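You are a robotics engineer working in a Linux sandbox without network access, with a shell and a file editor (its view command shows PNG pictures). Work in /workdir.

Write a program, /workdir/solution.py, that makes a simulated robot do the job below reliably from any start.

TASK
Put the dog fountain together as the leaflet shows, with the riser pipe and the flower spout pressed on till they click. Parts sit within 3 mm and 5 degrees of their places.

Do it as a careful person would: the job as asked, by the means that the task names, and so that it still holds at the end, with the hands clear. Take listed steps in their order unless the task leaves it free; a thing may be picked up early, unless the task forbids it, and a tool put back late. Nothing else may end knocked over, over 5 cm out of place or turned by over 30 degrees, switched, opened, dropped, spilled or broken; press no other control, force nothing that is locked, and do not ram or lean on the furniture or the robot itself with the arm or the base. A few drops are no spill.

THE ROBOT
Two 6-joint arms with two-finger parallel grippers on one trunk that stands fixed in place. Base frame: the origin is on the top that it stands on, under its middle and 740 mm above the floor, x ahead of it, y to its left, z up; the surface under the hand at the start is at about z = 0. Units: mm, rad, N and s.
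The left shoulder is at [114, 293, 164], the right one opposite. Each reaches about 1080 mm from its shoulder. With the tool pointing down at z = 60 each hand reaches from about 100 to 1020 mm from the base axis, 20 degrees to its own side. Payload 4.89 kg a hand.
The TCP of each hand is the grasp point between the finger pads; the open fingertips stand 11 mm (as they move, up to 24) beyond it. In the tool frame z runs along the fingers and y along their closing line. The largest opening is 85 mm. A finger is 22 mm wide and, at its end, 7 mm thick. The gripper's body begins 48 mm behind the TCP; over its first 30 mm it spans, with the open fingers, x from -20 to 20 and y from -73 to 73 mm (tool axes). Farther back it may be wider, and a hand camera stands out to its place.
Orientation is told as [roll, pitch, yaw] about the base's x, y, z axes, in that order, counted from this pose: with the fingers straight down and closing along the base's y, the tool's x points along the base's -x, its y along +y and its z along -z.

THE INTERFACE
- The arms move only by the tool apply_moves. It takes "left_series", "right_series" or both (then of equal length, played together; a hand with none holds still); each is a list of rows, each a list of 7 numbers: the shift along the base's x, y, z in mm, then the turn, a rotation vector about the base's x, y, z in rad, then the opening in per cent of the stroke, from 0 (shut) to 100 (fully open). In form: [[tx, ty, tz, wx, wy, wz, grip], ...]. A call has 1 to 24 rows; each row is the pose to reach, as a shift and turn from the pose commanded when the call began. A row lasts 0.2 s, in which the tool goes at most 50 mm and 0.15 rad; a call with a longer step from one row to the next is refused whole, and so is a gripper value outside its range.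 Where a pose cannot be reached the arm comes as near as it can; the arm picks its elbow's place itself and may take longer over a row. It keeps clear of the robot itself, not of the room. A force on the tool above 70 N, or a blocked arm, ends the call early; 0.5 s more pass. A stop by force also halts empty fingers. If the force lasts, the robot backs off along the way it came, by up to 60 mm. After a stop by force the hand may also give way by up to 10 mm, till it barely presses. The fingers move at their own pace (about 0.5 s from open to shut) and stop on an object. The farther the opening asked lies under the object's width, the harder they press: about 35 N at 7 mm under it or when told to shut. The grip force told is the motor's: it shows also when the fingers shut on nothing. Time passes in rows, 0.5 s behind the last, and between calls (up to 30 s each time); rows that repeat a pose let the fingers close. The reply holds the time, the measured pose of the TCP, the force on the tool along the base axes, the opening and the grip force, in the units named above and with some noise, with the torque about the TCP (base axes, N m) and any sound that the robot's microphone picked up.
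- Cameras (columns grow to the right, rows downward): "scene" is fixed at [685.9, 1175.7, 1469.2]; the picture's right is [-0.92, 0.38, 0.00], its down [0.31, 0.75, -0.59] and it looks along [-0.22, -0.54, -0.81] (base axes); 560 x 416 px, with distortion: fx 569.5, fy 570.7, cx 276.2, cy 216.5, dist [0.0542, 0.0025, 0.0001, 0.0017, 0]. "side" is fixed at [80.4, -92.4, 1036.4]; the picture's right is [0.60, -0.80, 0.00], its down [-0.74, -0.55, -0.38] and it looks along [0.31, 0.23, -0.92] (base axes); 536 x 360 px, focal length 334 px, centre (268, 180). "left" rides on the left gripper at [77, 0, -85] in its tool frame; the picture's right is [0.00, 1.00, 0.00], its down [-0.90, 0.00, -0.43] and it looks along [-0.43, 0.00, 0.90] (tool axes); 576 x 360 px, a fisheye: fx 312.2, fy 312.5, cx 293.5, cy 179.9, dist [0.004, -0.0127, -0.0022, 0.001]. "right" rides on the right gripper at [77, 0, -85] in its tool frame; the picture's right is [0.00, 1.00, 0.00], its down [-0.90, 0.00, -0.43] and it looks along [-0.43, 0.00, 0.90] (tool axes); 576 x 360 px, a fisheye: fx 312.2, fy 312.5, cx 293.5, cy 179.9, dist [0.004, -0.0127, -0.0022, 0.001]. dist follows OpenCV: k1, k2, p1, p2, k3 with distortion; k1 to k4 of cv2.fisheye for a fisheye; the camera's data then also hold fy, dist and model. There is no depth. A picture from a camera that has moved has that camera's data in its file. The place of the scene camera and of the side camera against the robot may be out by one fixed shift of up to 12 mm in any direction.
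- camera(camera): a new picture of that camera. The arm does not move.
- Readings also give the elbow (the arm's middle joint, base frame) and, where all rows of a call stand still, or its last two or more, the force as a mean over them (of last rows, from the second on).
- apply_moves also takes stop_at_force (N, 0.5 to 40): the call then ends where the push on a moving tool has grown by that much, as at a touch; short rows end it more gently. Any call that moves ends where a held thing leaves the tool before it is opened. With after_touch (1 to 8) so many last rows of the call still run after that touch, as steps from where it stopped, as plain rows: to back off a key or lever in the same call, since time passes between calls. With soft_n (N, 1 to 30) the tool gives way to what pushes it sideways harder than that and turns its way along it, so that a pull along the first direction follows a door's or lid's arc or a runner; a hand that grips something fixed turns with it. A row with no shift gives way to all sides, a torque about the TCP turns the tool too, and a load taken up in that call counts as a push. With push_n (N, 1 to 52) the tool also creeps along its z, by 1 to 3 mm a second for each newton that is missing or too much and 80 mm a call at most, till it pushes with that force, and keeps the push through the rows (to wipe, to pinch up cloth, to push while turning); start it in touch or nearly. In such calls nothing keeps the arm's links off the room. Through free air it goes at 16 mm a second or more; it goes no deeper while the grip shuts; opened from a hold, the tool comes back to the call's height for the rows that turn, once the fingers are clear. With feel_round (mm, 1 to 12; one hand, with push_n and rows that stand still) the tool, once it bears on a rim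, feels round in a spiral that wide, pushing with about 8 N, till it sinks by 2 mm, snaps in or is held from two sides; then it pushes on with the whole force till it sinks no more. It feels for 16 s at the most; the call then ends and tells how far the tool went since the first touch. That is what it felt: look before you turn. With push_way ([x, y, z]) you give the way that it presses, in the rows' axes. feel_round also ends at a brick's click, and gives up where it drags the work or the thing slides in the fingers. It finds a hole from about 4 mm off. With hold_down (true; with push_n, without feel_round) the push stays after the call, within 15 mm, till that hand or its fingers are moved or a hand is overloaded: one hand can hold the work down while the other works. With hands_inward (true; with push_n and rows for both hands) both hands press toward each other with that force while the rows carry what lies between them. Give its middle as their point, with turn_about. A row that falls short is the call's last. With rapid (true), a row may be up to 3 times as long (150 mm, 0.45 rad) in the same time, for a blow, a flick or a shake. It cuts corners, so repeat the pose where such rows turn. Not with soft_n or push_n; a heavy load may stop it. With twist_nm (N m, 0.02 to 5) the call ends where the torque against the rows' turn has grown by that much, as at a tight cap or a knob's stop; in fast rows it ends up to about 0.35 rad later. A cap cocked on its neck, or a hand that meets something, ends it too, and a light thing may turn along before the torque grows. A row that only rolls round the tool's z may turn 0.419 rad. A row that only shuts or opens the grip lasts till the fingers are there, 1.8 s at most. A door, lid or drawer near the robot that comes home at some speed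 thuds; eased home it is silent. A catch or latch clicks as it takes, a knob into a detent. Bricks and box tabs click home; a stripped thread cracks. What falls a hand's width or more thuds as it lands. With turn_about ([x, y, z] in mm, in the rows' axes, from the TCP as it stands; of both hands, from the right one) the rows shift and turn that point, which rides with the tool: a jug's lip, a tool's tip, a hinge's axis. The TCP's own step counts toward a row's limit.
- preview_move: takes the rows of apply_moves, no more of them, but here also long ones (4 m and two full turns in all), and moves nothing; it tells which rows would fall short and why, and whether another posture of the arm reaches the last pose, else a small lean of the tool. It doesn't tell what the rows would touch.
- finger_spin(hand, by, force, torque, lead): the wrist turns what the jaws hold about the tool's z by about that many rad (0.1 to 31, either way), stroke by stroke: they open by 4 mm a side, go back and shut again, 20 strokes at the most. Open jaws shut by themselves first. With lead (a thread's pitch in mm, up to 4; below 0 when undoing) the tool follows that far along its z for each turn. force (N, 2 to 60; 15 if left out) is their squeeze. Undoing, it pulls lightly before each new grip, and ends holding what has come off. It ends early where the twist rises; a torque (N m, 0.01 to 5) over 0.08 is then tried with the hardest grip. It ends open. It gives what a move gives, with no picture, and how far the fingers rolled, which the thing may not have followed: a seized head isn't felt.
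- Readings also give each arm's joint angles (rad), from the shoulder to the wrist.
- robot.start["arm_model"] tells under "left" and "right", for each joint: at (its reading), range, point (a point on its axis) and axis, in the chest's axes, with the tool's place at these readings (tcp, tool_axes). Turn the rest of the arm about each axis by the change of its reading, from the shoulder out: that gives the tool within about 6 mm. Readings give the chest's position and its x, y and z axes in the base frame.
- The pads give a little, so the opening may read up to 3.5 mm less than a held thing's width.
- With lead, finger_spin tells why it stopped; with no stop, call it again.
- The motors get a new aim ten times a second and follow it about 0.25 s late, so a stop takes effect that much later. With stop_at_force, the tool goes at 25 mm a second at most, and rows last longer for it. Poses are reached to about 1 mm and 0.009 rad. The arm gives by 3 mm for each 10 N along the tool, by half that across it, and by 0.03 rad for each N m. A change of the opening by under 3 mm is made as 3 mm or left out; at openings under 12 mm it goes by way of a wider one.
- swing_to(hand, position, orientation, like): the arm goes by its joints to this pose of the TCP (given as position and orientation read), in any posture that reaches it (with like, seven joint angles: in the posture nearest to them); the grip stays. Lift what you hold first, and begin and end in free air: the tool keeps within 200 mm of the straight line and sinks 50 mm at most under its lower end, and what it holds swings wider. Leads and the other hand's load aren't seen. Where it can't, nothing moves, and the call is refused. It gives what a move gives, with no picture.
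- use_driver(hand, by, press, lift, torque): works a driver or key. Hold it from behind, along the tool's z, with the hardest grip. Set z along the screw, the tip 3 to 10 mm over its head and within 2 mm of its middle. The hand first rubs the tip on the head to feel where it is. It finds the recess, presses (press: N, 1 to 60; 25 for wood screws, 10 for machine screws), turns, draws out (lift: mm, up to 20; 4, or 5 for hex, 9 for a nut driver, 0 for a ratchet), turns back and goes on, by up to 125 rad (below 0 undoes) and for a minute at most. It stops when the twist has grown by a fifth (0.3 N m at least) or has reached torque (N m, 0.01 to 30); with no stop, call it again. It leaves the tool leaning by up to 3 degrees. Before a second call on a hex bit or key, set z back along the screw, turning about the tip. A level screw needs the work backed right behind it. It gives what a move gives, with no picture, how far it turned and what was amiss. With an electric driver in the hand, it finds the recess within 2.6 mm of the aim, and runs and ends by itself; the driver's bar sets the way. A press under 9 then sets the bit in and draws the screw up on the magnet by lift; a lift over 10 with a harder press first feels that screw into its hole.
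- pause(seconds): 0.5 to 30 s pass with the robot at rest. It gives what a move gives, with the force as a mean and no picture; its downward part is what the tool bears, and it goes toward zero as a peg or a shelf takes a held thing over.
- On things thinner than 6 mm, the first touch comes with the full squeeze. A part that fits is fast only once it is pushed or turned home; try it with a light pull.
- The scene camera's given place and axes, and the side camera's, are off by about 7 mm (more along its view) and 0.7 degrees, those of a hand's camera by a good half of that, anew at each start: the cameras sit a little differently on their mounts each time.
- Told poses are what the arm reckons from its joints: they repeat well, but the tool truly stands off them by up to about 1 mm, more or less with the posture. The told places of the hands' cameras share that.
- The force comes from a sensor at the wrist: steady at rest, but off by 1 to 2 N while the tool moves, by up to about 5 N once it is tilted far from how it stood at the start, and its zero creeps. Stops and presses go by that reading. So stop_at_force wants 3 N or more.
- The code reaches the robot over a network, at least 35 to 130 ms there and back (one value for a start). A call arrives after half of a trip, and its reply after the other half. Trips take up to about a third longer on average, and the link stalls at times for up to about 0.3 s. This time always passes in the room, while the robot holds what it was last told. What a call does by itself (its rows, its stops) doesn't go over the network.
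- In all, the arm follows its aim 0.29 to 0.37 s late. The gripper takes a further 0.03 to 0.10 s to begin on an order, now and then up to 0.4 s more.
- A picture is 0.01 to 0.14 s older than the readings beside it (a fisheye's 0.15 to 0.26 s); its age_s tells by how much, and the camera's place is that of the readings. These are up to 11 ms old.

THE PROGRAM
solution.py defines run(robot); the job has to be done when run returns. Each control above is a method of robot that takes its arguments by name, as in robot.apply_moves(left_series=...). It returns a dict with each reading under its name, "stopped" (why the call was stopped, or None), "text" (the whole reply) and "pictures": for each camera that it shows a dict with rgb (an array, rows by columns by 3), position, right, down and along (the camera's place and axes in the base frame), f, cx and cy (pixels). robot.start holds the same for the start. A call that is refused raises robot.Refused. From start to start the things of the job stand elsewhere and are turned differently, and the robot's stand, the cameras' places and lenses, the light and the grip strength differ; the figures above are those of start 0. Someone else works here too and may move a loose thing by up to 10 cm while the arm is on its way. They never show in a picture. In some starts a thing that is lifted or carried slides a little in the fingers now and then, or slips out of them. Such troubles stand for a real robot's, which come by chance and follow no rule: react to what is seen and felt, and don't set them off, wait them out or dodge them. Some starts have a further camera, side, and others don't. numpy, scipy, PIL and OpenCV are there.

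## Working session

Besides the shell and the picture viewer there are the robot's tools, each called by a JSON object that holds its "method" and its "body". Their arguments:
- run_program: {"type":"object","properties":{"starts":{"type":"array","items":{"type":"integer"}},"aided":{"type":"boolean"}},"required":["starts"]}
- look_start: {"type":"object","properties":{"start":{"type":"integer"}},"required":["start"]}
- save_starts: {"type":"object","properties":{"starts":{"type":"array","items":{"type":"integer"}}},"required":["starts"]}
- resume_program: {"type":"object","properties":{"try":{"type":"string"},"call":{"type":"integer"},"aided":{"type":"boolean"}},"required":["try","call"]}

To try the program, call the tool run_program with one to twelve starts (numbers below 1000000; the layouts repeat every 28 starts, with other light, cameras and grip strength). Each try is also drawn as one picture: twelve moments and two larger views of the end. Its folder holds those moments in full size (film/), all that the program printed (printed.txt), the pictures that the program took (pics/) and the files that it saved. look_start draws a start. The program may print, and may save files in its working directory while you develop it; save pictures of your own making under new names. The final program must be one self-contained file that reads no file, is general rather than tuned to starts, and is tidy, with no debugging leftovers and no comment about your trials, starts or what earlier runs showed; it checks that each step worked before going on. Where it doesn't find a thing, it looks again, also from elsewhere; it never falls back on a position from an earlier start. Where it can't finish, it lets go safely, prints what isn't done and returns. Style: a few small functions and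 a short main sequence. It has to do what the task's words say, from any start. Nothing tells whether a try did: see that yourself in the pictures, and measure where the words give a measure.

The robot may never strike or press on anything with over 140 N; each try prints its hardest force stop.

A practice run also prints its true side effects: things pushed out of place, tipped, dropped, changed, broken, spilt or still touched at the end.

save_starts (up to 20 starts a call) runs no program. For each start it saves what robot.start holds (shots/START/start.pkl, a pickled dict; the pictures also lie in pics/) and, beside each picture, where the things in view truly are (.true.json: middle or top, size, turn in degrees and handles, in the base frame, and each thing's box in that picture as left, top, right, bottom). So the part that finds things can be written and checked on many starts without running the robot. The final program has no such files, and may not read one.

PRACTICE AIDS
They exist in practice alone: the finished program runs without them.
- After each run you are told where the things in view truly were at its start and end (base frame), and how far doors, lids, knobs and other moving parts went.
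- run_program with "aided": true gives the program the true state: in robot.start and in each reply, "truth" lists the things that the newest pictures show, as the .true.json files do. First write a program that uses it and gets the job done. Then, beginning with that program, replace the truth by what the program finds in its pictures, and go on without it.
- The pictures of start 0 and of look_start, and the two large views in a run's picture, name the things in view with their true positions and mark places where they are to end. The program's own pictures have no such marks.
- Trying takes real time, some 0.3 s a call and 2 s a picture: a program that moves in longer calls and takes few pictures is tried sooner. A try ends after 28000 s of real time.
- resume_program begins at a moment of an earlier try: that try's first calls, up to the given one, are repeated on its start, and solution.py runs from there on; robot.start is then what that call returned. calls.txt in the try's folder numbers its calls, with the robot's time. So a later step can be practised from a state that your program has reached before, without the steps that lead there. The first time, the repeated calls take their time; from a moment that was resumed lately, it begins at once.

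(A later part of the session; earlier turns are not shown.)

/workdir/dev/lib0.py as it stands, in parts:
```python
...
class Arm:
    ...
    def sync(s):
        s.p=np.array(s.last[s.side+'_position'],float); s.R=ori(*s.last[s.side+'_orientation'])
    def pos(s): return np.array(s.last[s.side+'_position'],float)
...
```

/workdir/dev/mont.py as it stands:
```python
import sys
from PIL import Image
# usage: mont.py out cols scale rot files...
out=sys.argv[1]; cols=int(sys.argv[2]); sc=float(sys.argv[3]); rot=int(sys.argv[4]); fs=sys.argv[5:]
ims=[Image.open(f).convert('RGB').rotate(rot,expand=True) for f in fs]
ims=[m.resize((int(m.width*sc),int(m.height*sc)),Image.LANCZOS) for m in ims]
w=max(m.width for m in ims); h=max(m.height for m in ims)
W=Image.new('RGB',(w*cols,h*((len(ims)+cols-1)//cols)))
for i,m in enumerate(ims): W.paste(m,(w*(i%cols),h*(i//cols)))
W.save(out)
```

{"method": "run_program", "body": {"starts": [0], "aided": true}}

```text
start 0: the program ran to its end; ended at 271 s after 207 calls; force stops 0; side effects: none; picture: runs/004_start0/film.png
truly, at the start (base frame, mm): fountain basin middle [298.0, 142.0, 39.0], turned -91.0 degrees; cordless pump middle [284.0, 578.0, 21.0], turned -66.0 degrees; foam sleeve middle [403.0, 575.0, 11.0], turned -102.0 degrees; filter plate middle [295.0, 385.0, 11.0], turned -70.0 degrees; carbon filter middle [481.0, 182.0, 9.0], turned 8.0 degrees; carbon filter middle [452.0, -31.0, 9.0], turned 23.0 degrees; drinking dish middle [298.0, -91.0, 11.0], turned -90.0 degrees; riser pipe middle [375.0, -235.0, 33.0], turned 145.0 degrees; flower spout middle [477.0, -250.0, 17.0], turned -145.0 degrees; leaflet middle [639.0, 125.0, 133.0], turned -93.0 degrees; clay flowerpot middle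 [665.0, 730.0, 44.0], turned 180.0 degrees; clay flowerpot middle [675.0, -410.0, 44.0], turned 180.0 degrees
truly, at the end (base frame, mm): fountain basin middle [298.0, 142.0, 39.0], turned -91.0 degrees; cordless pump middle [284.0, 578.0, 21.0], turned -66.0 degrees; foam sleeve middle [403.0, 575.0, 11.0], turned -102.0 degrees; filter plate middle [295.0, 385.0, 11.0], turned -70.0 degrees; carbon filter middle [481.0, 182.0, 9.0], turned 8.0 degrees; carbon filter middle [452.0, -31.0, 9.0], turned 23.0 degrees; drinking dish middle [298.0, -91.0, 11.0], turned -90.0 degrees; riser pipe middle [375.0, -235.0, 33.0], turned 145.0 degrees; flower spout middle [477.0, -250.0, 17.0], turned -145.0 degrees; clay flowerpot middle [675.0, -410.0, 44.0], turned 180.0 degrees; clay flowerpot middle [665.0, 730.0, 44.0], turned 180.0 degrees; leaflet middle [639.0, 125.0, 133.0], turned -93.0 degrees
IEW plate left 190 1.2 0 [300. 397. 105.] [299.5 397.  112.9] None
VIEW plate left 190 -1.2 0 [300. 373. 105.] [299.2 373.  112.7] None
VIEW plate left 170 0 0.45 [345. 385.  70.] [344.7 385.3  77.6] None
VIEW plate left 260 0.6 0.3 [325. 406. 167.] [325.1 405.6 174.6] None
VIEW plate left 260 -0.6 0.3 [325. 364. 167.] [325.2 364.4 174.1] None
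VIEW basin left 230 0 0 [297. 142. 171.] [296.8 142.8 178.2] None
VIEW basin left 230 1.2 0 [298. 141. 171.] [297.1 141.5 177.8] None
VIEW basin left 230 -1.2 0 [298. 143. 171.] [297.3 142.6 178.1] None
VIEW basin left 210 0 0.45 [352. 142. 138.] [352.2 142.1 145.5] None
VIEW basin left 300 0.6 0.3 [327. 162. 235.] [326.2 162.  242.3] None
VIEW basin left 300 -0.6 0.3 [327. 122. 235.] [326.7 122.3 242.7] None
VIEW basin right 230 0 0 [297. 142. 171.] [297.3 142.1 169.9] None
VIEW basin right 230 1.2 0 [298. 141. 171.] [297.6 142.  170.5] None
VIEW basin right 230 -1.2 0 [298. 143. 171.] [297.7 142.6 170.1] None
VIEW basin right 210 0 0.45 [352. 142. 138.] [352.5 142.3 137.8] None
VIEW basin right 300 0.6 0.3 [327. 162. 235.] [327.3 162.  235.1] None
VIEW basin right 300 -0.6 0.3 [327. 122. 235.] [326.9 122.5 234.8] None
VIEW dish right 190 0 0 [311. -91. 105.] [310.6 -90.8 105. ] None
VIEW dish right 190 1.2 0 [303. -79. 105.] [302.3 -79.  105.1] None
VIEW dish right 190 -1.2 0 [ 303. -103.  105.] [ 302.4 -102.4  105. ] None
VIEW dish right 170 0 0.45 [348. -91.  70.] [348.5 -90.5  70. ] None
VIEW dish right 260 0.6 0.3 [328. -70. 167.] [328.3 -69.5 167.1] None
VIEW dish right 260 -0.6 0.3 [ 328. -112.  167.] [ 328.7 -111.6  167. ] None
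VIEW filter right 170 0 0.3 [493. -31.  75.] [492.7 -30.8  74.9] None
VIEW filter right 170 -1.4 0 [455. -50.  84.] [455.3 -49.9  83.8] None
VIEW filter right 170 1.4 0 [455. -12.  84.] [455.3 -11.6  83.9] None
VIEW riser right 180 0 0 [ 391. -235.  117.] [ 390.7 -234.3  117.8] None
VIEW riser right 180 1.4 0 [ 378. -219.  117.] [ 376.9 -218.7  117.3] None
VIEW riser right 180 -1.0 0 [ 384. -249.  117.] [ 383.2 -247.8  117.4] None
VIEW riser right 170 0.5 0.45 [ 419. -211.   92.] [ 418.9 -210.6   92.1] None
VIEW riser right 185 0 -0.4 [ 354. -235.  121.] [ 353.2 -234.8  120.7] None
VIEW flower right 160 0 0 [ 500. -250.   83.] [ 499.6 -249.4   82.8] None
VIEW flower right 160 -1.4 0 [ 481. -273.   83.] [ 480.5 -271.8   82.2] None
VIEW flower right 150 0 0.45 [ 525. -250.   56.] [ 524.4 -249.7   56.1] None
VIEW flower right 160 -0.5 -0.4 [ 473. -248.   86.] [ 473.3 -247.7   86.3] None
```

```bash
cd /workdir; head -30 runs/004_start0/printed.txt | cut -c1-420
```

```text
{'stopped': None, 'text': "left hand would fall short: row 2 (row 2: the arm would meet the robot's body; short by 177.0 mm and 0.0 rad; no clear posture reaches the last pose from here; it does with the tool turned by [-0.262, 0.0, 0.0] rad about the base axes)", 'left hand would fall short': "row 2 (row 2: the arm would meet the robot's body; short by 177.0 mm and 0.0 rad; no clear posture reaches the last pose fro
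[195, 557, 22] radial 0 left hand would fall short: row 2 (row 2: the arm would meet the robot's body; short by 114.0 mm and 0.0 rad; another posture of the arm reaches the last pose)
[195, 557, 22] radial 0.15 left hand would fall short: row 2 (row 2: the arm would meet the robot's body; short by 19.0 mm and 0.0 rad; no clear posture reaches the last pose from here; it does with the tool turned by [-0.175, -0.192, 0.035] rad about the base axes)
[195, 557, 22] radial 0.3 every row is in reach
[195, 557, 22] radial 0.45 every row is in reach
[124, 532, 22] radial 0 left hand would fall short: row 1, 2 (row 1: the arm can't take that pose from this posture; short by 6.0 mm and 0.017 rad; no clear posture reaches the last pose from here; it does with the tool turned by [-0.454, 0.262, 0.0] rad about the base axes)
[124, 532, 22] radial 0.15 left hand would fall short: row 2 (row 2: the arm would meet the robot's body; short by 229.0 mm and 0.0 rad; no clear posture reaches the last pose from here; it does with the tool turned by [-0.506, -0.14, 0.052] rad about the base axes)
[124, 532, 22] radial 0.3 left hand would fall short: row 2 (row 2: the arm would meet the robot's body; short by 210.0 mm and 0.0 rad; no clear posture reaches the last pose from here; it does with the tool turned by [-0.244, -0.07, 0.052] rad about the base axes)
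[124, 532, 22] radial 0.45 left hand would fall short: row 2 (row 2: the arm would meet the robot's body; short by 191.0 mm and 0.0 rad; no clear posture reaches the last pose from here; it does with the tool turned by [-0.244, -0.052, 0.087] rad about the base axes)
[154, 560, 22] radial 0 left hand would fall short: row 2 (row 2: the arm would meet the robot's body; short by 214.0 mm and 0.0 rad; no clear posture reaches the last pose from here; it does with the tool turned by [-0.506, -0.105, 0.0] rad about the base axes)
[154, 560, 22] radial 0.15 left hand would fall short: row 2 (row 2: the arm would meet the robot's body; short by 172.0 mm and 0.0 rad; no clear posture reaches the last pose from here; it does with the tool turned by [-0.262, -0.052, 0.035] rad about the base axes)
[154, 560, 22] radial 0.3 every row is in reach
[154, 560, 22] radial 0.45 every row is in reach
[242, 398, 18] radial 0 left hand would fall short: row 1, 2 (row 1: the arm would meet the robot's body; short by 8.0 mm and 0.0 rad; another posture of the arm reaches the last pose)
[242, 398, 18] radial 0.15 left hand would fall short: row 2 (row 2: the arm would meet the robot's body; short by 31.0 mm and 0.0 rad; no clear posture reaches the last pose from here; it does with the tool turned by [-0.157, 0.209, 0.035] rad about the base axes)
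[242, 398, 18] radial 0.3 every row is in reach
[242, 398, 18] radial 0.45 every row is in reach
VIEW sleeve left 170 0 0 [423. 575.  86.] [422.4 575.1  86. ] None
VIEW sleeve left 170 1.4 0 [406. 594.  86.] [405.9 594.   86.6] None
VIEW sleeve left 170 -1.0 0 [414. 559.  86.] [413.6 558.3  86.1] None
VIEW sleeve left 170 0.5 0.45 [447. 599.  70.] [446.7 599.3  70. ] None
VIEW sleeve left 165 0.3 -0.3 [403. 575.  84.] [402.2 574.8  84.8] None
VIEW pump left 170 0 0 [304. 578.  96.] [303.2 577.9  96.5] None
VIEW pump left 170 1.4 0 [287. 597.  96.] [286.8 597.   96.5] None
VIEW pump left 170 -1.0 0 [295. 562.  96.] [294.5 561.5  96.2] None
VIEW pump left 170 0.5 0.45 [328. 602.  80.] [327.9 602.1  80.4] None
VIEW pump left 165 0.6 -0.3 [284. 578.  94.] [284.  578.2 101.7] None
VIEW plate left 190 0 0 [308. 385. 105.] [307.2 385.1 112.4] None
VIEW plate left 190 1.2 0 [300. 397. 105.] [299.5 397.  112.9] None
VIEW plate left 190 -1.2 0 [300. 373. 105.] [299.2 373.  112.7] None
```

```bash
cd /workdir; cat > dev/geo.py <<'E'
import numpy as np, cv2, json, glob, os
from scipy.spatial.transform import Rotation as Rot
from PIL import Image
def load(f):
    d=json.load(open(f.replace('.png','.json'))); d['rgb']=np.array(Image.open(f).convert('RGB')); d['name']=os.path.basename(f); return d
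def camRP(p,corr=None):
    R=np.array([p['right'],p['down'],p['along']],float).T; R=Rot.from_matrix(R).as_matrix(); P=np.array(p['position'],float)
    if corr is not None:
        P=P+R@corr[:3]; R=R@Rot.from_rotvec(corr[3:6]).as_matrix()
    return R,P
def proj(p,X,corr=None):
    R,P=camRP(p,corr); q=(np.asarray(X,float)-P)@R
    r=np.hypot(q[...,0],q[...,1])+1e-9; t=np.arctan2(r,q[...,2]); k=p['dist']; t2=t*t
    td=t*(1+t2*(k[0]+t2*(k[1]+t2*(k[2]+t2*k[3]))))/r
    fs=1; dx=dy=0
    if corr is not None and len(corr)>6: fs=1+corr[6]; dx,dy=corr[7:9]
    return np.stack([p['f']*fs*q[...,0]*td+p['cx']+dx,p['fy']*fs*q[...,1]*td+p['cy']+dy],-1)
def circ(c,r,z,n=72):
    a=np.linspace(0,2*np.pi,n,endpoint=False)
    return np.stack([c[0]+r*np.cos(a),c[1]+r*np.sin(a),np.full(n,float(z))],1)
def crop(p,X,half,sc,corr=None,gamma=1):
    u=proj(p,X,corr); M=np.array([[-sc,0,sc*(half+u[0])],[0,-sc,sc*(half+u[1])]])
    im=cv2.warpAffine(p['rgb'],M,(int(2*half*sc),)*2,flags=cv2.INTER_CUBIC)
    return (255*(im/255.)**gamma).astype(np.uint8),M
def mont(ims,cols,out):
    h=max(i.shape[0] for i in ims); w=max(i.shape[1] for i in ims)
    W=np.zeros((h*((len(ims)+cols-1)//cols),w*cols,3),np.uint8)
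    for k,i in enumerate(ims): W[h*(k//cols):h*(k//cols)+i.shape[0],w*(k%cols):w*(k%cols)+i.shape[1]]=i
    Image.fromarray(W).save(out)
def views(run):
    fs=[f for f in sorted(glob.glob(run+'/pics/*.png')) if not os.path.basename(f).startswith('000')]
    tags=[l.split()[1:3] for l in open(run+'/printed.txt') if l.startswith('VIEW')]
    assert len(fs)==len(tags)
    return [dict(load(f),tag=t[0],side=t[1]) for f,t in zip(fs,tags)]
E
cd dev; python3 -c "
from geo import *
V=views('../runs/004_start0')
C=dict(pump=[284,578,21],riser=[375,-235,33],flower=[477,-250,17],filter=[452,-31,9])
ims=[]
for t,idx in (('pump',[0,3,4]),('riser',[0,3,4]),('flower',[0,2,3]),('filter',[0,1,2])):
    vs=[v for v in V if v['tag']==t]
    for i in idx: ims.append(crop(vs[i],C[t],75,2.6,gamma=0.5 if t=='pump' else 1)[0])
mont(ims,4,'/tmp/a.png')
"
```

```text
(no output)
```

View /tmp/a.png

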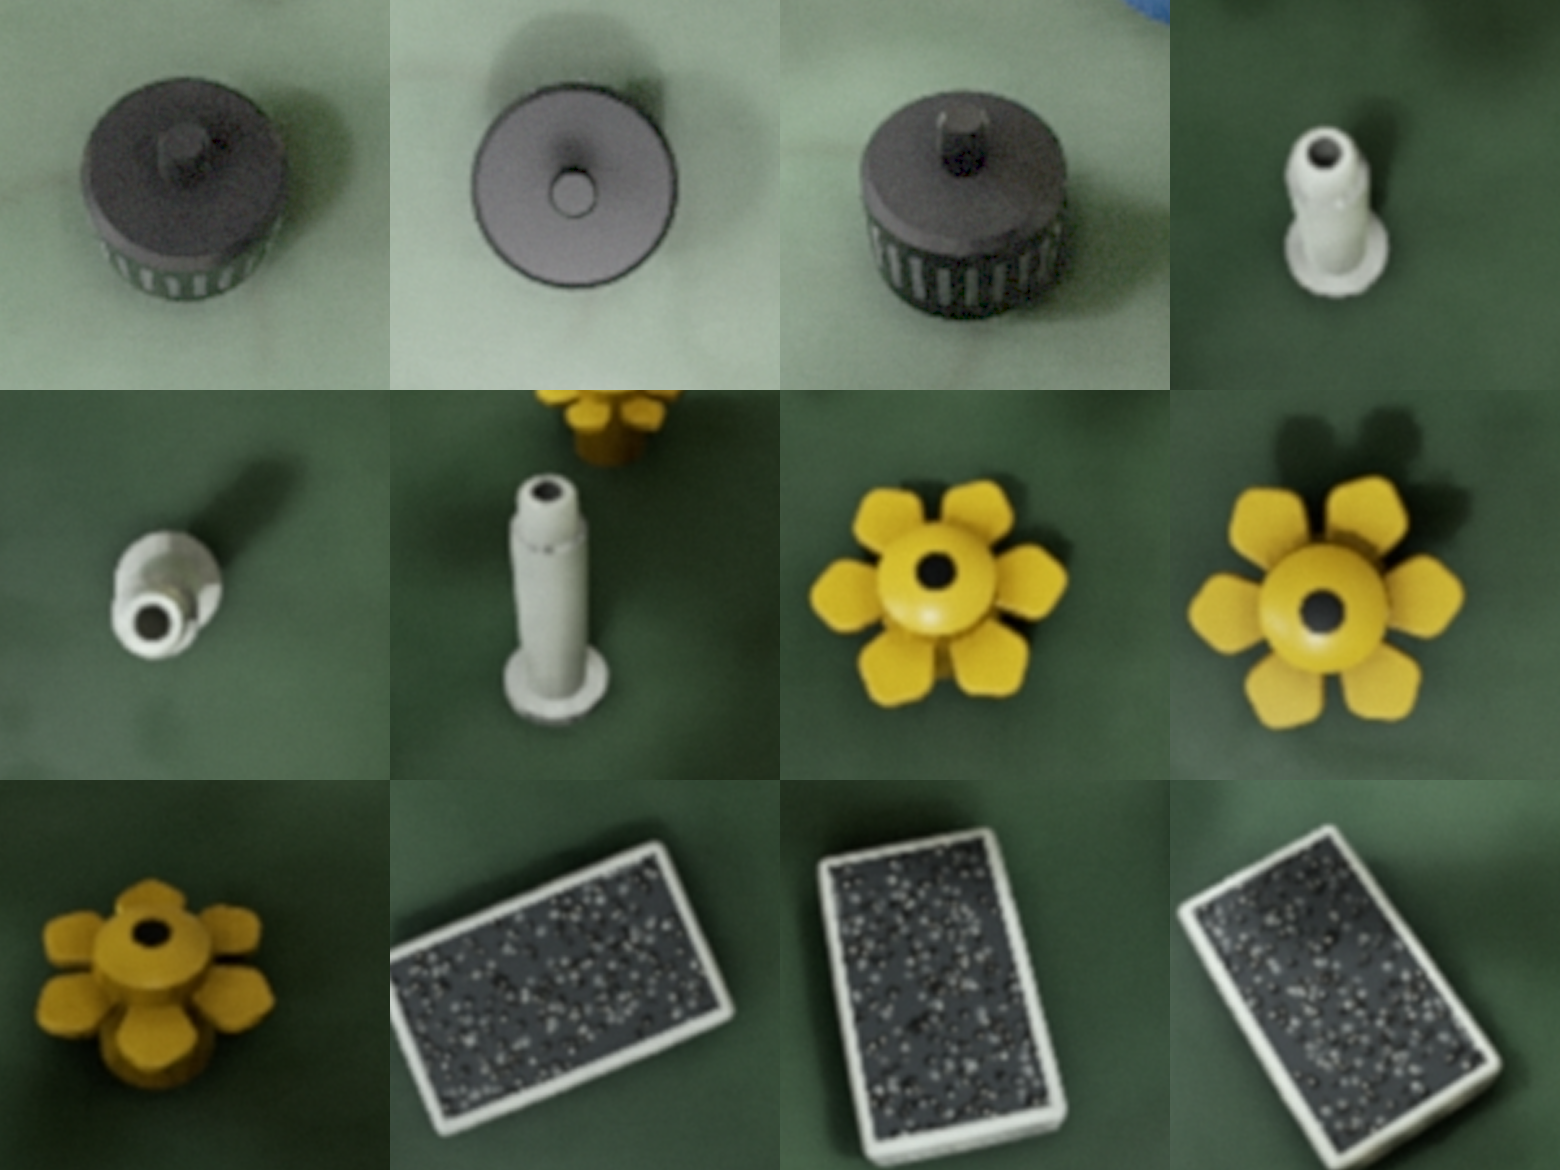

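```bash
cd /workdir/dev; cat > ba.py <<'E'
from geo import *
from scipy.optimize import least_squares
from scipy.ndimage import map_coordinates
import pickle
def chans(p):
    if 'ch' not in p:
        a=(p['rgb'].astype(np.float32)/255)**1.0
        a=cv2.GaussianBlur(a,(0,0),0.7)
        r,g,b=a[...,0],a[...,1],a[...,2]; s=r+g+b+0.06
        p['ch']=dict(L=(r+g+b)/3,B=(b-g),nG=((r+b)/2-g),rgb=a,R=r)
    return p['ch']
def fingermask(p):
    m=np.ones((360,576),np.uint8)
    cv2.fillPoly(m,[np.array([[170,205],[225,205],[235,300],[200,360],[0,360],[60,270],[130,260]]),np.array([[400,205],[450,205],[480,260],[576,290],[576,360],[420,360],[395,290]]),np.array([[0,345],[576,345],[576,360],[0,360]])],0)
    m[:3]=0;m[:,:3]=0;m[:,-3:]=0
    return m
def search(p,X,Xo,Xt,corr,ch,sgn,W):
    u=proj(p,X,corr); t=proj(p,Xt,corr)-u; o=proj(p,Xo,corr)-u
    n=np.stack([t[:,1],-t[:,0]],1); n/=np.linalg.norm(n,axis=1)[:,None]; n*=np.sign((n*o).sum(1))[:,None]
    s=np.arange(-W-1,W+1.01,0.5); P=u[:,None]+s[None,:,None]*n[:,None]
    f=lambda im: cv2.remap(im,P[...,0].astype(np.float32),P[...,1].astype(np.float32),cv2.INTER_CUBIC)
    v=f(chans(p)[ch]); d=(v[:,2:]-v[:,:-2]); s=s[1:-1]
    d=np.abs(d) if sgn==0 else -sgn*d
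    k=np.argmax(d[:,1:-1]*np.exp(-0.5*(s[1:-1]/W)**2),1)+1; i=np.arange(len(k))
    for _ in range(2):
        k=np.clip(k+(d[i,np.minimum(k+1,len(s)-1)]>d[i,k])-(d[i,k-1]>d[i,k]).astype(int),1,len(s)-2)
    a,b,c=d[i,k-1],d[i,k],d[i,k+1]
    off=s[k]+0.25*(a-c)/np.minimum(a-2*b+c,-1e-9)
    m=cv2.remap(fingermask(p),u[None,:,0].astype(np.float32),u[None,:,1].astype(np.float32),cv2.INTER_NEAREST)[0]>0
    ok=m&(b>=a)&(b>=c)&(b>0.008)
    return u+off[:,None]*n,n,ok
V=views('../runs/004_start0')
C0=dict(basin=[298,142],plate=[295,385],dish=[298,-91],sleeve=[403,575],pump=[284,578],riser=[375,-235],flower=[477,-250])
def run(circles,x0,Ws,intr=False):
    objs=sorted({(c[0],v['side']) for c in circles for v in V if v['tag']==c[0]})
    st=dict(x0)
    for o in objs: st.setdefault(o,np.array(C0[o[0]],float))
    for c in circles: st.setdefault(c[:2],np.array(c[2:4],float))
    keys=['left','right']+objs+[c[:2] for c in circles]
    def unpack(x):
        d={};i=0
        for k in keys: n=len(st[k]); d[k]=x[i:i+n]; i+=n
        return d
    for W in Ws:
        obs=[]
        for c in circles:
            for v in V:
                if v['tag']!=c[0]: continue
                cc=st[(c[0],v['side'])]; r,z=st[c[:2]]
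                X=circ(cc,r,z); Xo=circ(cc,r+.5,z); Xt=X+np.cross([0,0,1],Xo-X)
                q,n,ok=search(v,X,Xo,Xt,st[v['side']],c[4],c[5],W)
                face=((np.array(v['position'])-X)*(Xo-X)).sum(1)
                if c[6]==1: ok&=face>3
                if c[6]==-1: ok&=face<-3
                obs.append((v,c,q,n,ok))
        def res(x,split=False):
            d=unpack(x); out=[]
            for v,c,q,n,ok in obs:
                out.append(((proj(v,circ(d[(c[0],v['side'])],*d[c[:2]]),d[v['side']])-q)*n).sum(1)[ok])
            if split: return out
            for k in ('left','right'): out.append(d[k]/np.array([8,8,8,.02,.02,.02]+([.05,10,10] if intr else [1e-5,1e-3,1e-3])))
            for c in circles: out.append((d[c[:2]]-c[2:4])*(c[7] if len(c)>7 else 0.1))
            return np.concatenate(out)
        x=least_squares(res,np.concatenate([st[k] for k in keys]),loss='soft_l1',f_scale=max(0.3,W/8),x_scale='jac',max_nfev=15).x
        st.update(unpack(x))
    R=res(x,True)
    for k in keys:
        rr=[r for r,o in zip(R,obs) if o[1][:2]==k]
        print(k,np.round(st[k],4 if isinstance(k,str) else 2), ('n %d mad %.2f'%(len(np.concatenate(rr)),np.median(np.abs(np.concatenate(rr)))) if rr else ''))
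    return st
if __name__=='__main__':
    cs=[('basin','out',98,78,'B',1,0),('plate','out',89,8,'L',1,0),('dish','hub',14,22,'L',1,-1),('sleeve','out',28,22,'B',1,-1),('sleeve','in',21,22,'B',-1,1),('plate','hole',9,22,'L',-1,1),('dish','hole',9,22,'L',-1,1)]
    st=run(cs,dict(left=np.zeros(9),right=np.zeros(9)),[16,10,6,4,3])
    pickle.dump(st,open('st.pkl','wb'))
    st=run(cs,st,[3,3],True)
E
time python3 ba.py
```

```text
left [-2.2905e+00 -3.2725e+00  8.1895e+00  4.0000e-04 -5.5000e-03  5.7000e-03
 -0.0000e+00  0.0000e+00 -0.0000e+00] 
right [-9.1271e+00  4.1962e+00 -2.3605e+00 -1.5000e-03  7.7000e-03  6.3000e-03
  0.0000e+00 -0.0000e+00 -0.0000e+00] 
('basin', 'left') [298.03 141.68] 
('basin', 'right') [299.59 142.16] 
('dish', 'right') [299.04 -91.39] 
('plate', 'left') [295.05 384.31] 
('sleeve', 'left') [402.88 573.76] 
('basin', 'out') [98.19 76.21] n 711 mad 0.26
('plate', 'out') [89.56  8.46] n 368 mad 0.18
('dish', 'hub') [16.27 21.21] n 269 mad 0.15
('sleeve', 'out') [28.32 21.31] n 250 mad 0.17
('sleeve', 'in') [20.52 21.77] n 105 mad 0.24
('plate', 'hole') [ 8.73 21.5 ] n 106 mad 0.26
('dish', 'hole') [ 8.6  21.65] n 106 mad 0.18
left [-2.2922e+00 -3.3288e+00  8.3943e+00  5.4000e-03 -6.4000e-03  5.9000e-03
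 -8.4000e-03 -2.3000e-01 -1.8235e+00] 
right [-9.2365e+00  4.3926e+00 -3.3663e+00  4.6000e-03 -1.3000e-03  6.9000e-03
 -2.8000e-03 -2.8317e+00 -1.8996e+00] 
('basin', 'left') [298.03 141.69] 
('basin', 'right') [299.56 142.17] 
('dish', 'right') [299.05 -91.39] 
('plate', 'left') [295.06 384.31] 
('sleeve', 'left') [402.87 573.75] 
('basin', 'out') [98.77 76.76] n 710 mad 0.28
('plate', 'out') [90.22  8.68] n 369 mad 0.18
('dish', 'hub') [16.39 21.37] n 271 mad 0.15
('sleeve', 'out') [28.49 21.45] n 250 mad 0.19
('sleeve', 'in') [20.65 21.87] n 105 mad 0.29
('plate', 'hole') [ 8.78 21.44] n 104 mad 0.21
('dish', 'hole') [ 8.71 22.02] n 105 mad 0.20
real	0m11.361s
user	0m15.773s
sys	0m0.276s
```

```bash
cd /workdir/dev; cat > rz.py <<'E'
from ba import *
st=pickle.load(open('st.pkl','rb'))
np.set_printoptions(suppress=True)
def vote(tag,rs,zs,ch,mode):
    A=np.zeros((len(zs),len(rs)));N=A.copy()
    for v in V:
        if v['tag']!=tag: continue
        c=st[(tag,v['side'])]; a=np.linspace(0,2*np.pi,90,endpoint=False)
        Z,Rr,An=np.meshgrid(zs,rs,a,indexing='ij')
        def S(dr):
            X=np.stack([c[0]+(Rr+dr)*np.cos(An),c[1]+(Rr+dr)*np.sin(An),Z],-1)
            u=proj(v,X,st[v['side']]).astype(np.float32).reshape(len(zs),-1,2)
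            return cv2.remap(chans(v)[ch],u[...,0],u[...,1],cv2.INTER_LINEAR).reshape(Z.shape), cv2.remap(fingermask(v),u[...,0],u[...,1],cv2.INTER_NEAREST).reshape(Z.shape)
        (p,m),(q,_)=S(.4),S(-.4)
        g=(p-q)/(abs(p+q)+.1); g=np.tanh(g/0.04)*m
        A+=g.sum(-1); N+=m.sum(-1)
    return A/N
ims=[]
for tag,rs,zs in (('basin',np.arange(10,104,.5),np.arange(0,84,.5)),('plate',np.arange(4,98,.5),np.arange(0,28,.5)),('dish',np.arange(4,104,.5),np.arange(0,28,.5))):
    A=vote(tag,rs,zs,'L',0)
    from scipy.ndimage import maximum_filter
    M=abs(A); pk=np.argwhere((M==maximum_filter(M,(15,5)))&(M>0.25))
    print(tag,[(float(rs[j]),float(zs[i]),round(float(A[i,j]),2)) for i,j in sorted(pk.tolist(),key=lambda t:t[1])])
    im=np.clip(np.stack([A,0*A,-A],-1)*300+abs(A)[...,None]*80,0,255).astype(np.uint8)[::-1]
    ims.append(cv2.resize(im,None,fx=4,fy=4,interpolation=cv2.INTER_NEAREST))
w=max(i.shape[1] for i in ims)
Image.fromarray(np.vstack([np.pad(i,((0,8),(0,w-i.shape[1]),(0,0)),constant_values=128) for i in ims])).save('/tmp/a.png')
E
time python3 rz.py; python3 -c "
from geo import *
V=views('../runs/004_start0')
ims=[]
for t,c,idx,h in (('basin',[298,142,40],[0,3,7],175),('plate',[295,385,5],[0,3,1],175),('dish',[298,-91,5],[0,3,1],175)):
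    vs=[v for v in V if v['tag']==t]
    for i in idx: ims.append(crop(vs[i],c,h,1.5)[0])
mont(ims,3,'/tmp/b.png')
"
```

```text
basin [(19.0, 11.5, -0.43), (22.0, 11.5, 0.8), (28.0, 14.5, -0.67), (31.0, 18.5, 0.29), (59.0, 46.0, -0.34), (63.5, 22.0, -0.34), (71.0, 27.0, -0.28), (77.0, 61.5, -0.38), (79.0, 33.5, 0.43), (79.0, 83.5, 0.27), (80.5, 6.5, 0.34), (82.0, 44.0, -0.66), (85.0, 49.5, -0.41), (89.5, 50.5, 0.61), (91.5, 77.0, 0.69), (94.0, 46.5, 0.47), (98.0, 76.5, -0.94)]
plate [(4.0, 3.0, 0.27), (7.0, 12.0, 0.89), (8.5, 21.5, 1.0), (16.0, 21.5, -0.78), (73.0, 27.5, -0.34), (78.0, 22.0, -0.3), (86.0, 8.5, 0.96), (90.0, 8.5, -1.0)]
dish [(6.5, 10.0, 0.95), (8.0, 22.0, 1.0), (16.5, 21.5, -0.9), (19.5, 25.5, 0.27), (21.5, 15.5, 0.36), (88.0, 8.0, 0.75), (99.5, 8.5, -0.96)]
real	0m7.801s
user	0m7.100s
sys	0m1.111s
```

View /tmp/b.png

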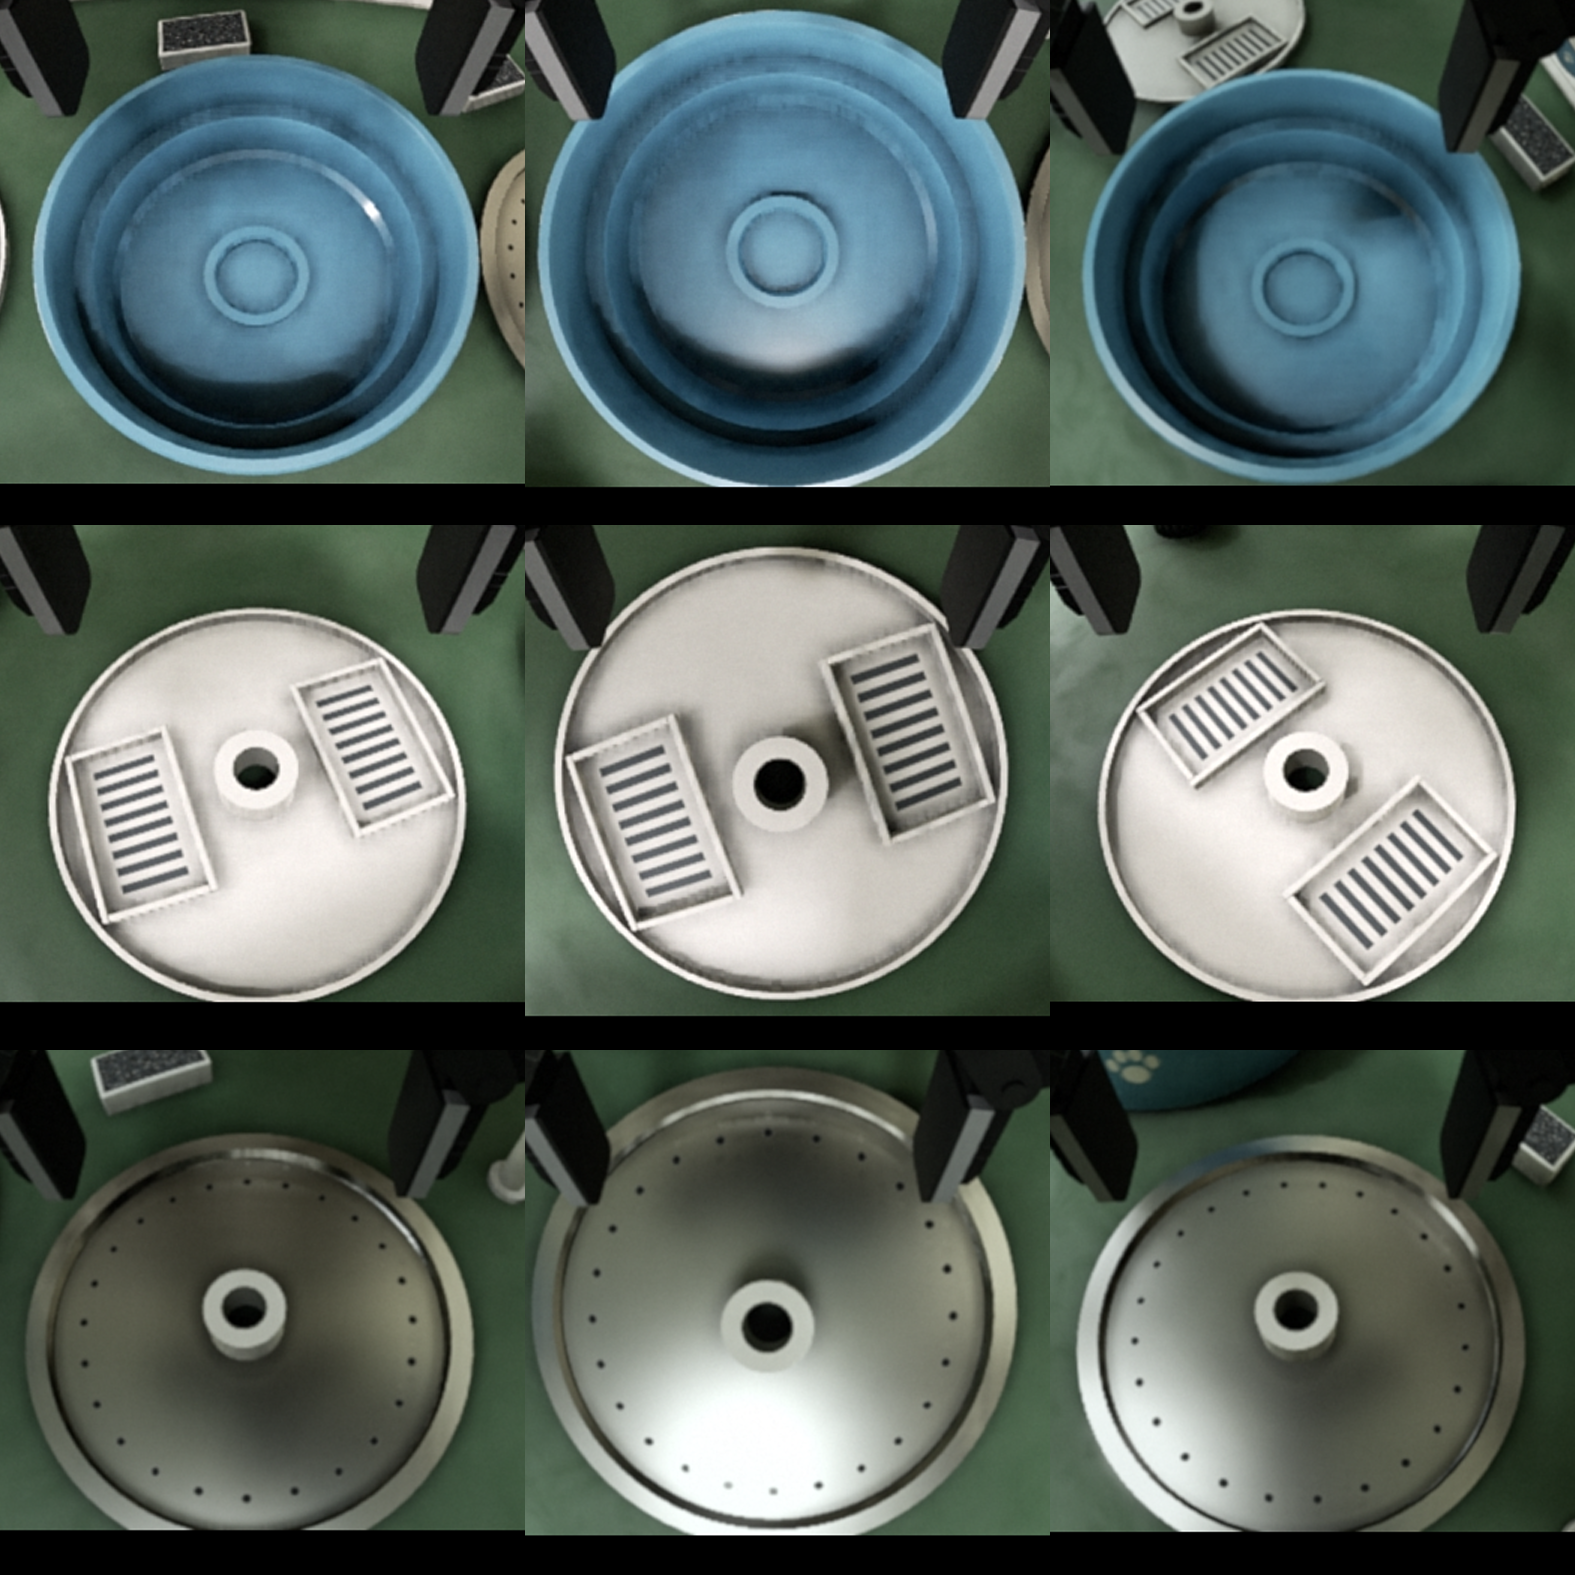

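```bash
cd /workdir/dev; cat > rect.py <<'E'
from ba import *
st=pickle.load(open('st.pkl','rb'))
def rectify(v,c,z,half,res,yaw=0):
    g=np.arange(-half,half+1e-6,res); A,B=np.meshgrid(g,-g)
    X=np.stack([c[0]+A*np.cos(yaw)-B*np.sin(yaw),c[1]+A*np.sin(yaw)+B*np.cos(yaw),np.full(A.shape,z)],-1)
    u=proj(v,X,st[v['side']]).astype(np.float32)
    return cv2.remap(v['rgb'],u[...,0],u[...,1],cv2.INTER_CUBIC)
if __name__=='__main__':
    vs=[v for v in V if v['tag']=='plate']; c=st[('plate','left')]
    for z in (2,3,4,5,8,9,10,11,12,13,14):
        I=np.array([rectify(v,c,z,90,.25,np.radians(-70)).mean(-1) for v in vs]).mean(0)
        # x profile through pocket, y profile
        px=I[360-100:360+100].mean(0); py=I[:,360+160:360+280].mean(1)
        gx=np.gradient(px); gy=np.gradient(py)
        def pk(g,th): return [(float(i*.25-90),round(float(g[i]),1)) for i in range(1,len(g)-1) if abs(g[i])>th and abs(g[i])>=abs(g[i-1]) and abs(g[i])>=abs(g[i+1])]
        print(z,'x',[p for p in pk(gx,2) if 20<abs(p[0])<82]); print('   y',[p for p in pk(gy,2) if p[0]>0 and p[0]<42 or -42<p[0]<-25])
    I=np.array([rectify(v,c,11,95,.25,np.radians(-70)) for v in vs]).mean(0).astype(np.uint8)
    Image.fromarray(I).save('/tmp/a.png')
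E
python3 rect.py
```

```text
2 x [(-78.75, 6.3), (-75.5, -8.6), (-68.5, 4.2), (-66.25, -6.6), (-38.25, 8.8), (-30.75, -5.9), (-29.25, -4.8), (-23.0, 2.9), (29.25, 4.4), (31.75, -3.0), (36.5, 2.7), (38.5, -7.7), (66.75, 8.7), (75.5, 4.2), (78.5, -5.3)]
   y [(-38.0, 3.0), (-35.5, -3.9), (-33.75, 2.4), (-27.75, -18.1), (1.5, -20.6), (4.5, 20.0), (8.75, -19.7), (12.0, 20.8), (16.25, -20.1), (19.5, 19.5), (23.5, -19.7), (26.75, 18.4), (31.0, -4.2), (35.5, 6.5), (37.25, -2.7)]
3 x [(-78.5, 7.8), (-75.25, -9.2), (-72.5, 2.6), (-68.25, 4.3), (-66.25, -7.1), (-38.0, 9.4), (-29.5, -6.6), (-23.0, 3.0), (29.25, 5.2), (32.0, -3.2), (36.25, 2.8), (38.25, -7.8), (66.25, 8.6), (72.75, -2.2), (75.0, 4.7), (78.0, -5.9)]
   y [(-37.75, 4.0), (-35.25, -5.0), (-33.5, 3.0), (-27.5, -17.9), (1.5, -20.8), (4.75, 20.3), (9.0, -19.8), (12.0, 20.8), (16.25, -19.9), (19.5, 19.7), (23.5, -19.6), (26.75, 18.5), (31.0, -4.3), (35.5, 7.6), (37.25, -3.6)]
4 x [(-78.5, 9.4), (-75.25, -10.6), (-72.25, 3.6), (-68.0, 4.3), (-66.0, -6.8), (-38.0, 8.9), (-29.5, -8.8), (-22.75, 2.9), (29.0, 6.0), (32.0, -4.9), (36.0, 2.7), (38.0, -7.0), (66.0, 7.9), (72.25, -2.5), (74.5, 5.4), (77.75, -7.1)]
   y [(-37.5, 4.8), (-35.25, -6.3), (-33.0, 3.4), (-27.25, -17.0), (1.5, -19.6), (4.75, 19.3), (9.0, -19.0), (12.0, 19.8), (16.25, -18.8), (19.5, 18.9), (23.5, -18.6), (26.75, 17.6), (31.0, -4.5), (35.25, 8.6), (37.0, -4.4)]
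5 x [(-78.0, 11.2), (-75.0, -12.5), (-72.0, 4.3), (-67.75, 4.3), (-65.75, -5.9), (-37.75, 7.9), (-29.5, -10.9), (-22.5, 2.9), (28.75, 7.1), (31.75, -7.0), (35.5, 2.6), (37.75, -5.8), (65.5, 6.7), (71.75, -2.5), (74.25, 6.1), (77.25, -8.9)]
   y [(-37.25, 5.5), (-35.0, -7.7), (-32.75, 3.6), (-27.0, -15.5), (1.75, -17.9), (4.75, 17.1), (9.0, -17.3), (12.25, 18.2), (16.25, -16.9), (19.5, 17.2), (23.75, -17.1), (26.75, 15.8), (31.0, -4.5), (35.0, 9.8), (37.0, -5.1)]
8 x [(-76.75, 17.2), (-73.75, -18.0), (-71.5, 3.6), (-69.5, 3.3), (-67.5, 3.7), (-64.75, -2.9), (-37.25, 5.2), (-31.25, 4.2), (-28.75, -15.3), (-26.25, 3.0), (-23.0, 2.4), (-21.5, 2.3), (28.5, 11.2), (31.25, -10.1), (37.0, -3.5), (64.25, 4.7), (66.0, 2.3), (70.0, -2.3), (73.5, 8.1), (76.25, -13.3)]
   y [(-36.75, 7.4), (-34.0, -10.5), (-31.75, 3.2), (-26.25, -9.9), (2.0, -11.8), (4.75, 10.4), (5.5, 11.0), (9.5, -12.2), (12.25, 11.5), (16.5, -11.5), (19.75, 11.2), (23.75, -12.2), (26.75, 9.6), (31.25, -4.1), (34.5, 14.5), (37.0, -7.0)]
9 x [(-76.25, 18.9), (-73.25, -19.3), (-71.0, 3.3), (-68.75, 3.5), (-67.5, 3.6), (-64.25, -2.6), (-37.25, 4.8), (-31.25, 5.1), (-28.5, -16.2), (-26.0, 2.7), (-23.0, 2.3), (28.25, 11.8), (31.0, -9.9), (36.75, -3.1), (64.0, 4.0), (65.75, 2.1), (68.75, -2.2), (69.5, -2.3), (73.0, 8.4), (76.0, -13.8)]
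   y [(-36.5, 7.5), (-33.75, -10.5), (-31.25, 3.0), (-26.5, -8.4), (2.0, -10.3), (4.75, 8.9), (5.5, 9.5), (9.5, -10.8), (12.0, 9.7), (12.75, 9.4), (16.75, -10.3), (19.75, 9.7), (23.75, -11.0), (26.75, 8.2), (31.5, -4.0), (34.25, 14.9), (37.0, -7.1)]
10 x [(-76.0, 19.3), (-73.0, -19.4), (-70.5, 3.0), (-68.0, 4.0), (-64.0, -2.2), (-37.0, 4.4), (-31.25, 5.2), (-28.5, -15.3), (-25.25, 2.8), (-23.0, 2.2), (28.0, 11.7), (31.0, -9.3), (36.75, -2.7), (63.75, 3.7), (67.75, -2.2), (68.75, -2.1), (72.5, 8.0), (75.5, -13.1)]
   y [(-36.25, 7.3), (-33.5, -9.7), (-30.75, 2.8), (-26.5, -7.7), (2.0, -9.2), (4.75, 7.4), (6.0, 8.2), (9.5, -9.6), (12.0, 8.3), (13.0, 8.2), (16.75, -9.1), (19.75, 8.4), (23.75, -9.8), (26.75, 7.0), (31.75, -4.0), (34.25, 14.6), (37.0, -6.9)]
11 x [(-75.75, 17.8), (-72.75, -18.0), (-69.75, 2.9), (-67.5, 4.4), (-36.75, 4.0), (-31.25, 4.8), (-28.5, -13.3), (-24.75, 3.0), (27.75, 11.0), (30.75, -8.3), (36.5, -2.5), (63.5, 3.3), (67.25, -2.2), (72.25, 7.2), (75.25, -12.1)]
   y [(-36.0, 6.8), (-33.0, -8.6), (-30.0, 2.8), (-26.5, -7.3), (2.0, -8.4), (4.75, 5.9), (6.0, 7.2), (9.25, -8.6), (12.0, 6.8), (13.0, 7.2), (16.25, -8.1), (20.0, 7.2), (23.5, -8.8), (27.0, 6.0), (31.75, -4.0), (34.25, 13.4), (37.0, -6.2)]
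12 x [(-75.5, 15.2), (-72.5, -15.7), (-69.25, 2.8), (-67.25, 4.3), (-36.75, 3.6), (-31.25, 3.8), (-28.25, -11.4), (-24.25, 3.1), (27.25, 10.0), (30.5, -7.4), (36.5, -2.2), (63.0, 3.1), (71.5, 6.4), (74.5, -10.7)]
   y [(-35.75, 6.1), (-32.75, -7.4), (-29.5, 2.7), (-26.5, -6.9), (2.0, -7.6), (4.75, 4.7), (6.0, 6.1), (9.25, -8.0), (12.0, 5.4), (13.0, 6.0), (16.25, -7.5), (20.0, 6.2), (23.25, -8.2), (27.0, 5.2), (31.75, -3.9), (34.25, 11.9), (37.0, -5.6)]
13 x [(-75.25, 12.5), (-72.25, -12.8), (-68.75, 2.7), (-66.75, 3.6), (-65.25, 2.3), (-37.0, 3.4), (-31.75, 3.0), (-28.25, -10.0), (-24.0, 3.3), (27.0, 9.2), (30.25, -6.7), (36.25, -2.1), (62.75, 2.9), (71.0, 5.4), (74.25, -9.6)]
   y [(-35.5, 5.4), (-32.25, -6.0), (-29.0, 2.6), (-26.25, -6.6), (2.0, -6.6), (4.5, 4.3), (6.25, 4.8), (9.25, -7.4), (11.75, 4.7), (13.25, 4.9), (16.0, -6.9), (18.75, 3.7), (20.0, 5.1), (23.25, -7.5), (27.25, 4.5), (31.75, -3.6), (34.25, 10.3), (37.25, -5.1)]
14 x [(-74.75, 10.7), (-71.75, -10.1), (-68.0, 2.6), (-66.75, 2.5), (-65.25, 3.3), (-37.0, 3.3), (-35.75, 2.7), (-32.0, 3.4), (-30.75, 2.3), (-28.0, -9.2), (-23.5, 3.2), (26.75, 7.7), (30.25, -6.2), (32.0, -3.0), (62.5, 2.7), (70.5, 4.2), (73.75, -8.6), (81.5, 4.5)]
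   y [(-35.5, 4.9), (-31.75, -4.6), (-28.75, 2.5), (-25.75, -6.3), (2.0, -5.6), (4.75, 4.3), (6.5, 3.3), (9.25, -6.6), (11.75, 4.8), (13.25, 3.5), (16.0, -6.2), (18.75, 3.7), (20.25, 3.5), (23.0, -6.9), (25.75, 2.6), (27.25, 3.8), (31.5, -3.2), (34.25, 8.9), (37.25, -4.7)]
```

```bash
cd /workdir; python3 dev/mont.py /tmp/a.png 6 0.45 180 $(for s in 1 2 3 4 5 6 7 8 9 10 11 12 13 14 15 16 17 18; do echo shots/$s/pics/000_right.png; done) $(for s in 19 20 21 22 23 24 25 26 27 28 29 30 31 32 33 34 35 36; do echo shots/$s/pics/000_left.png; done)
```

```text
(no output)
```

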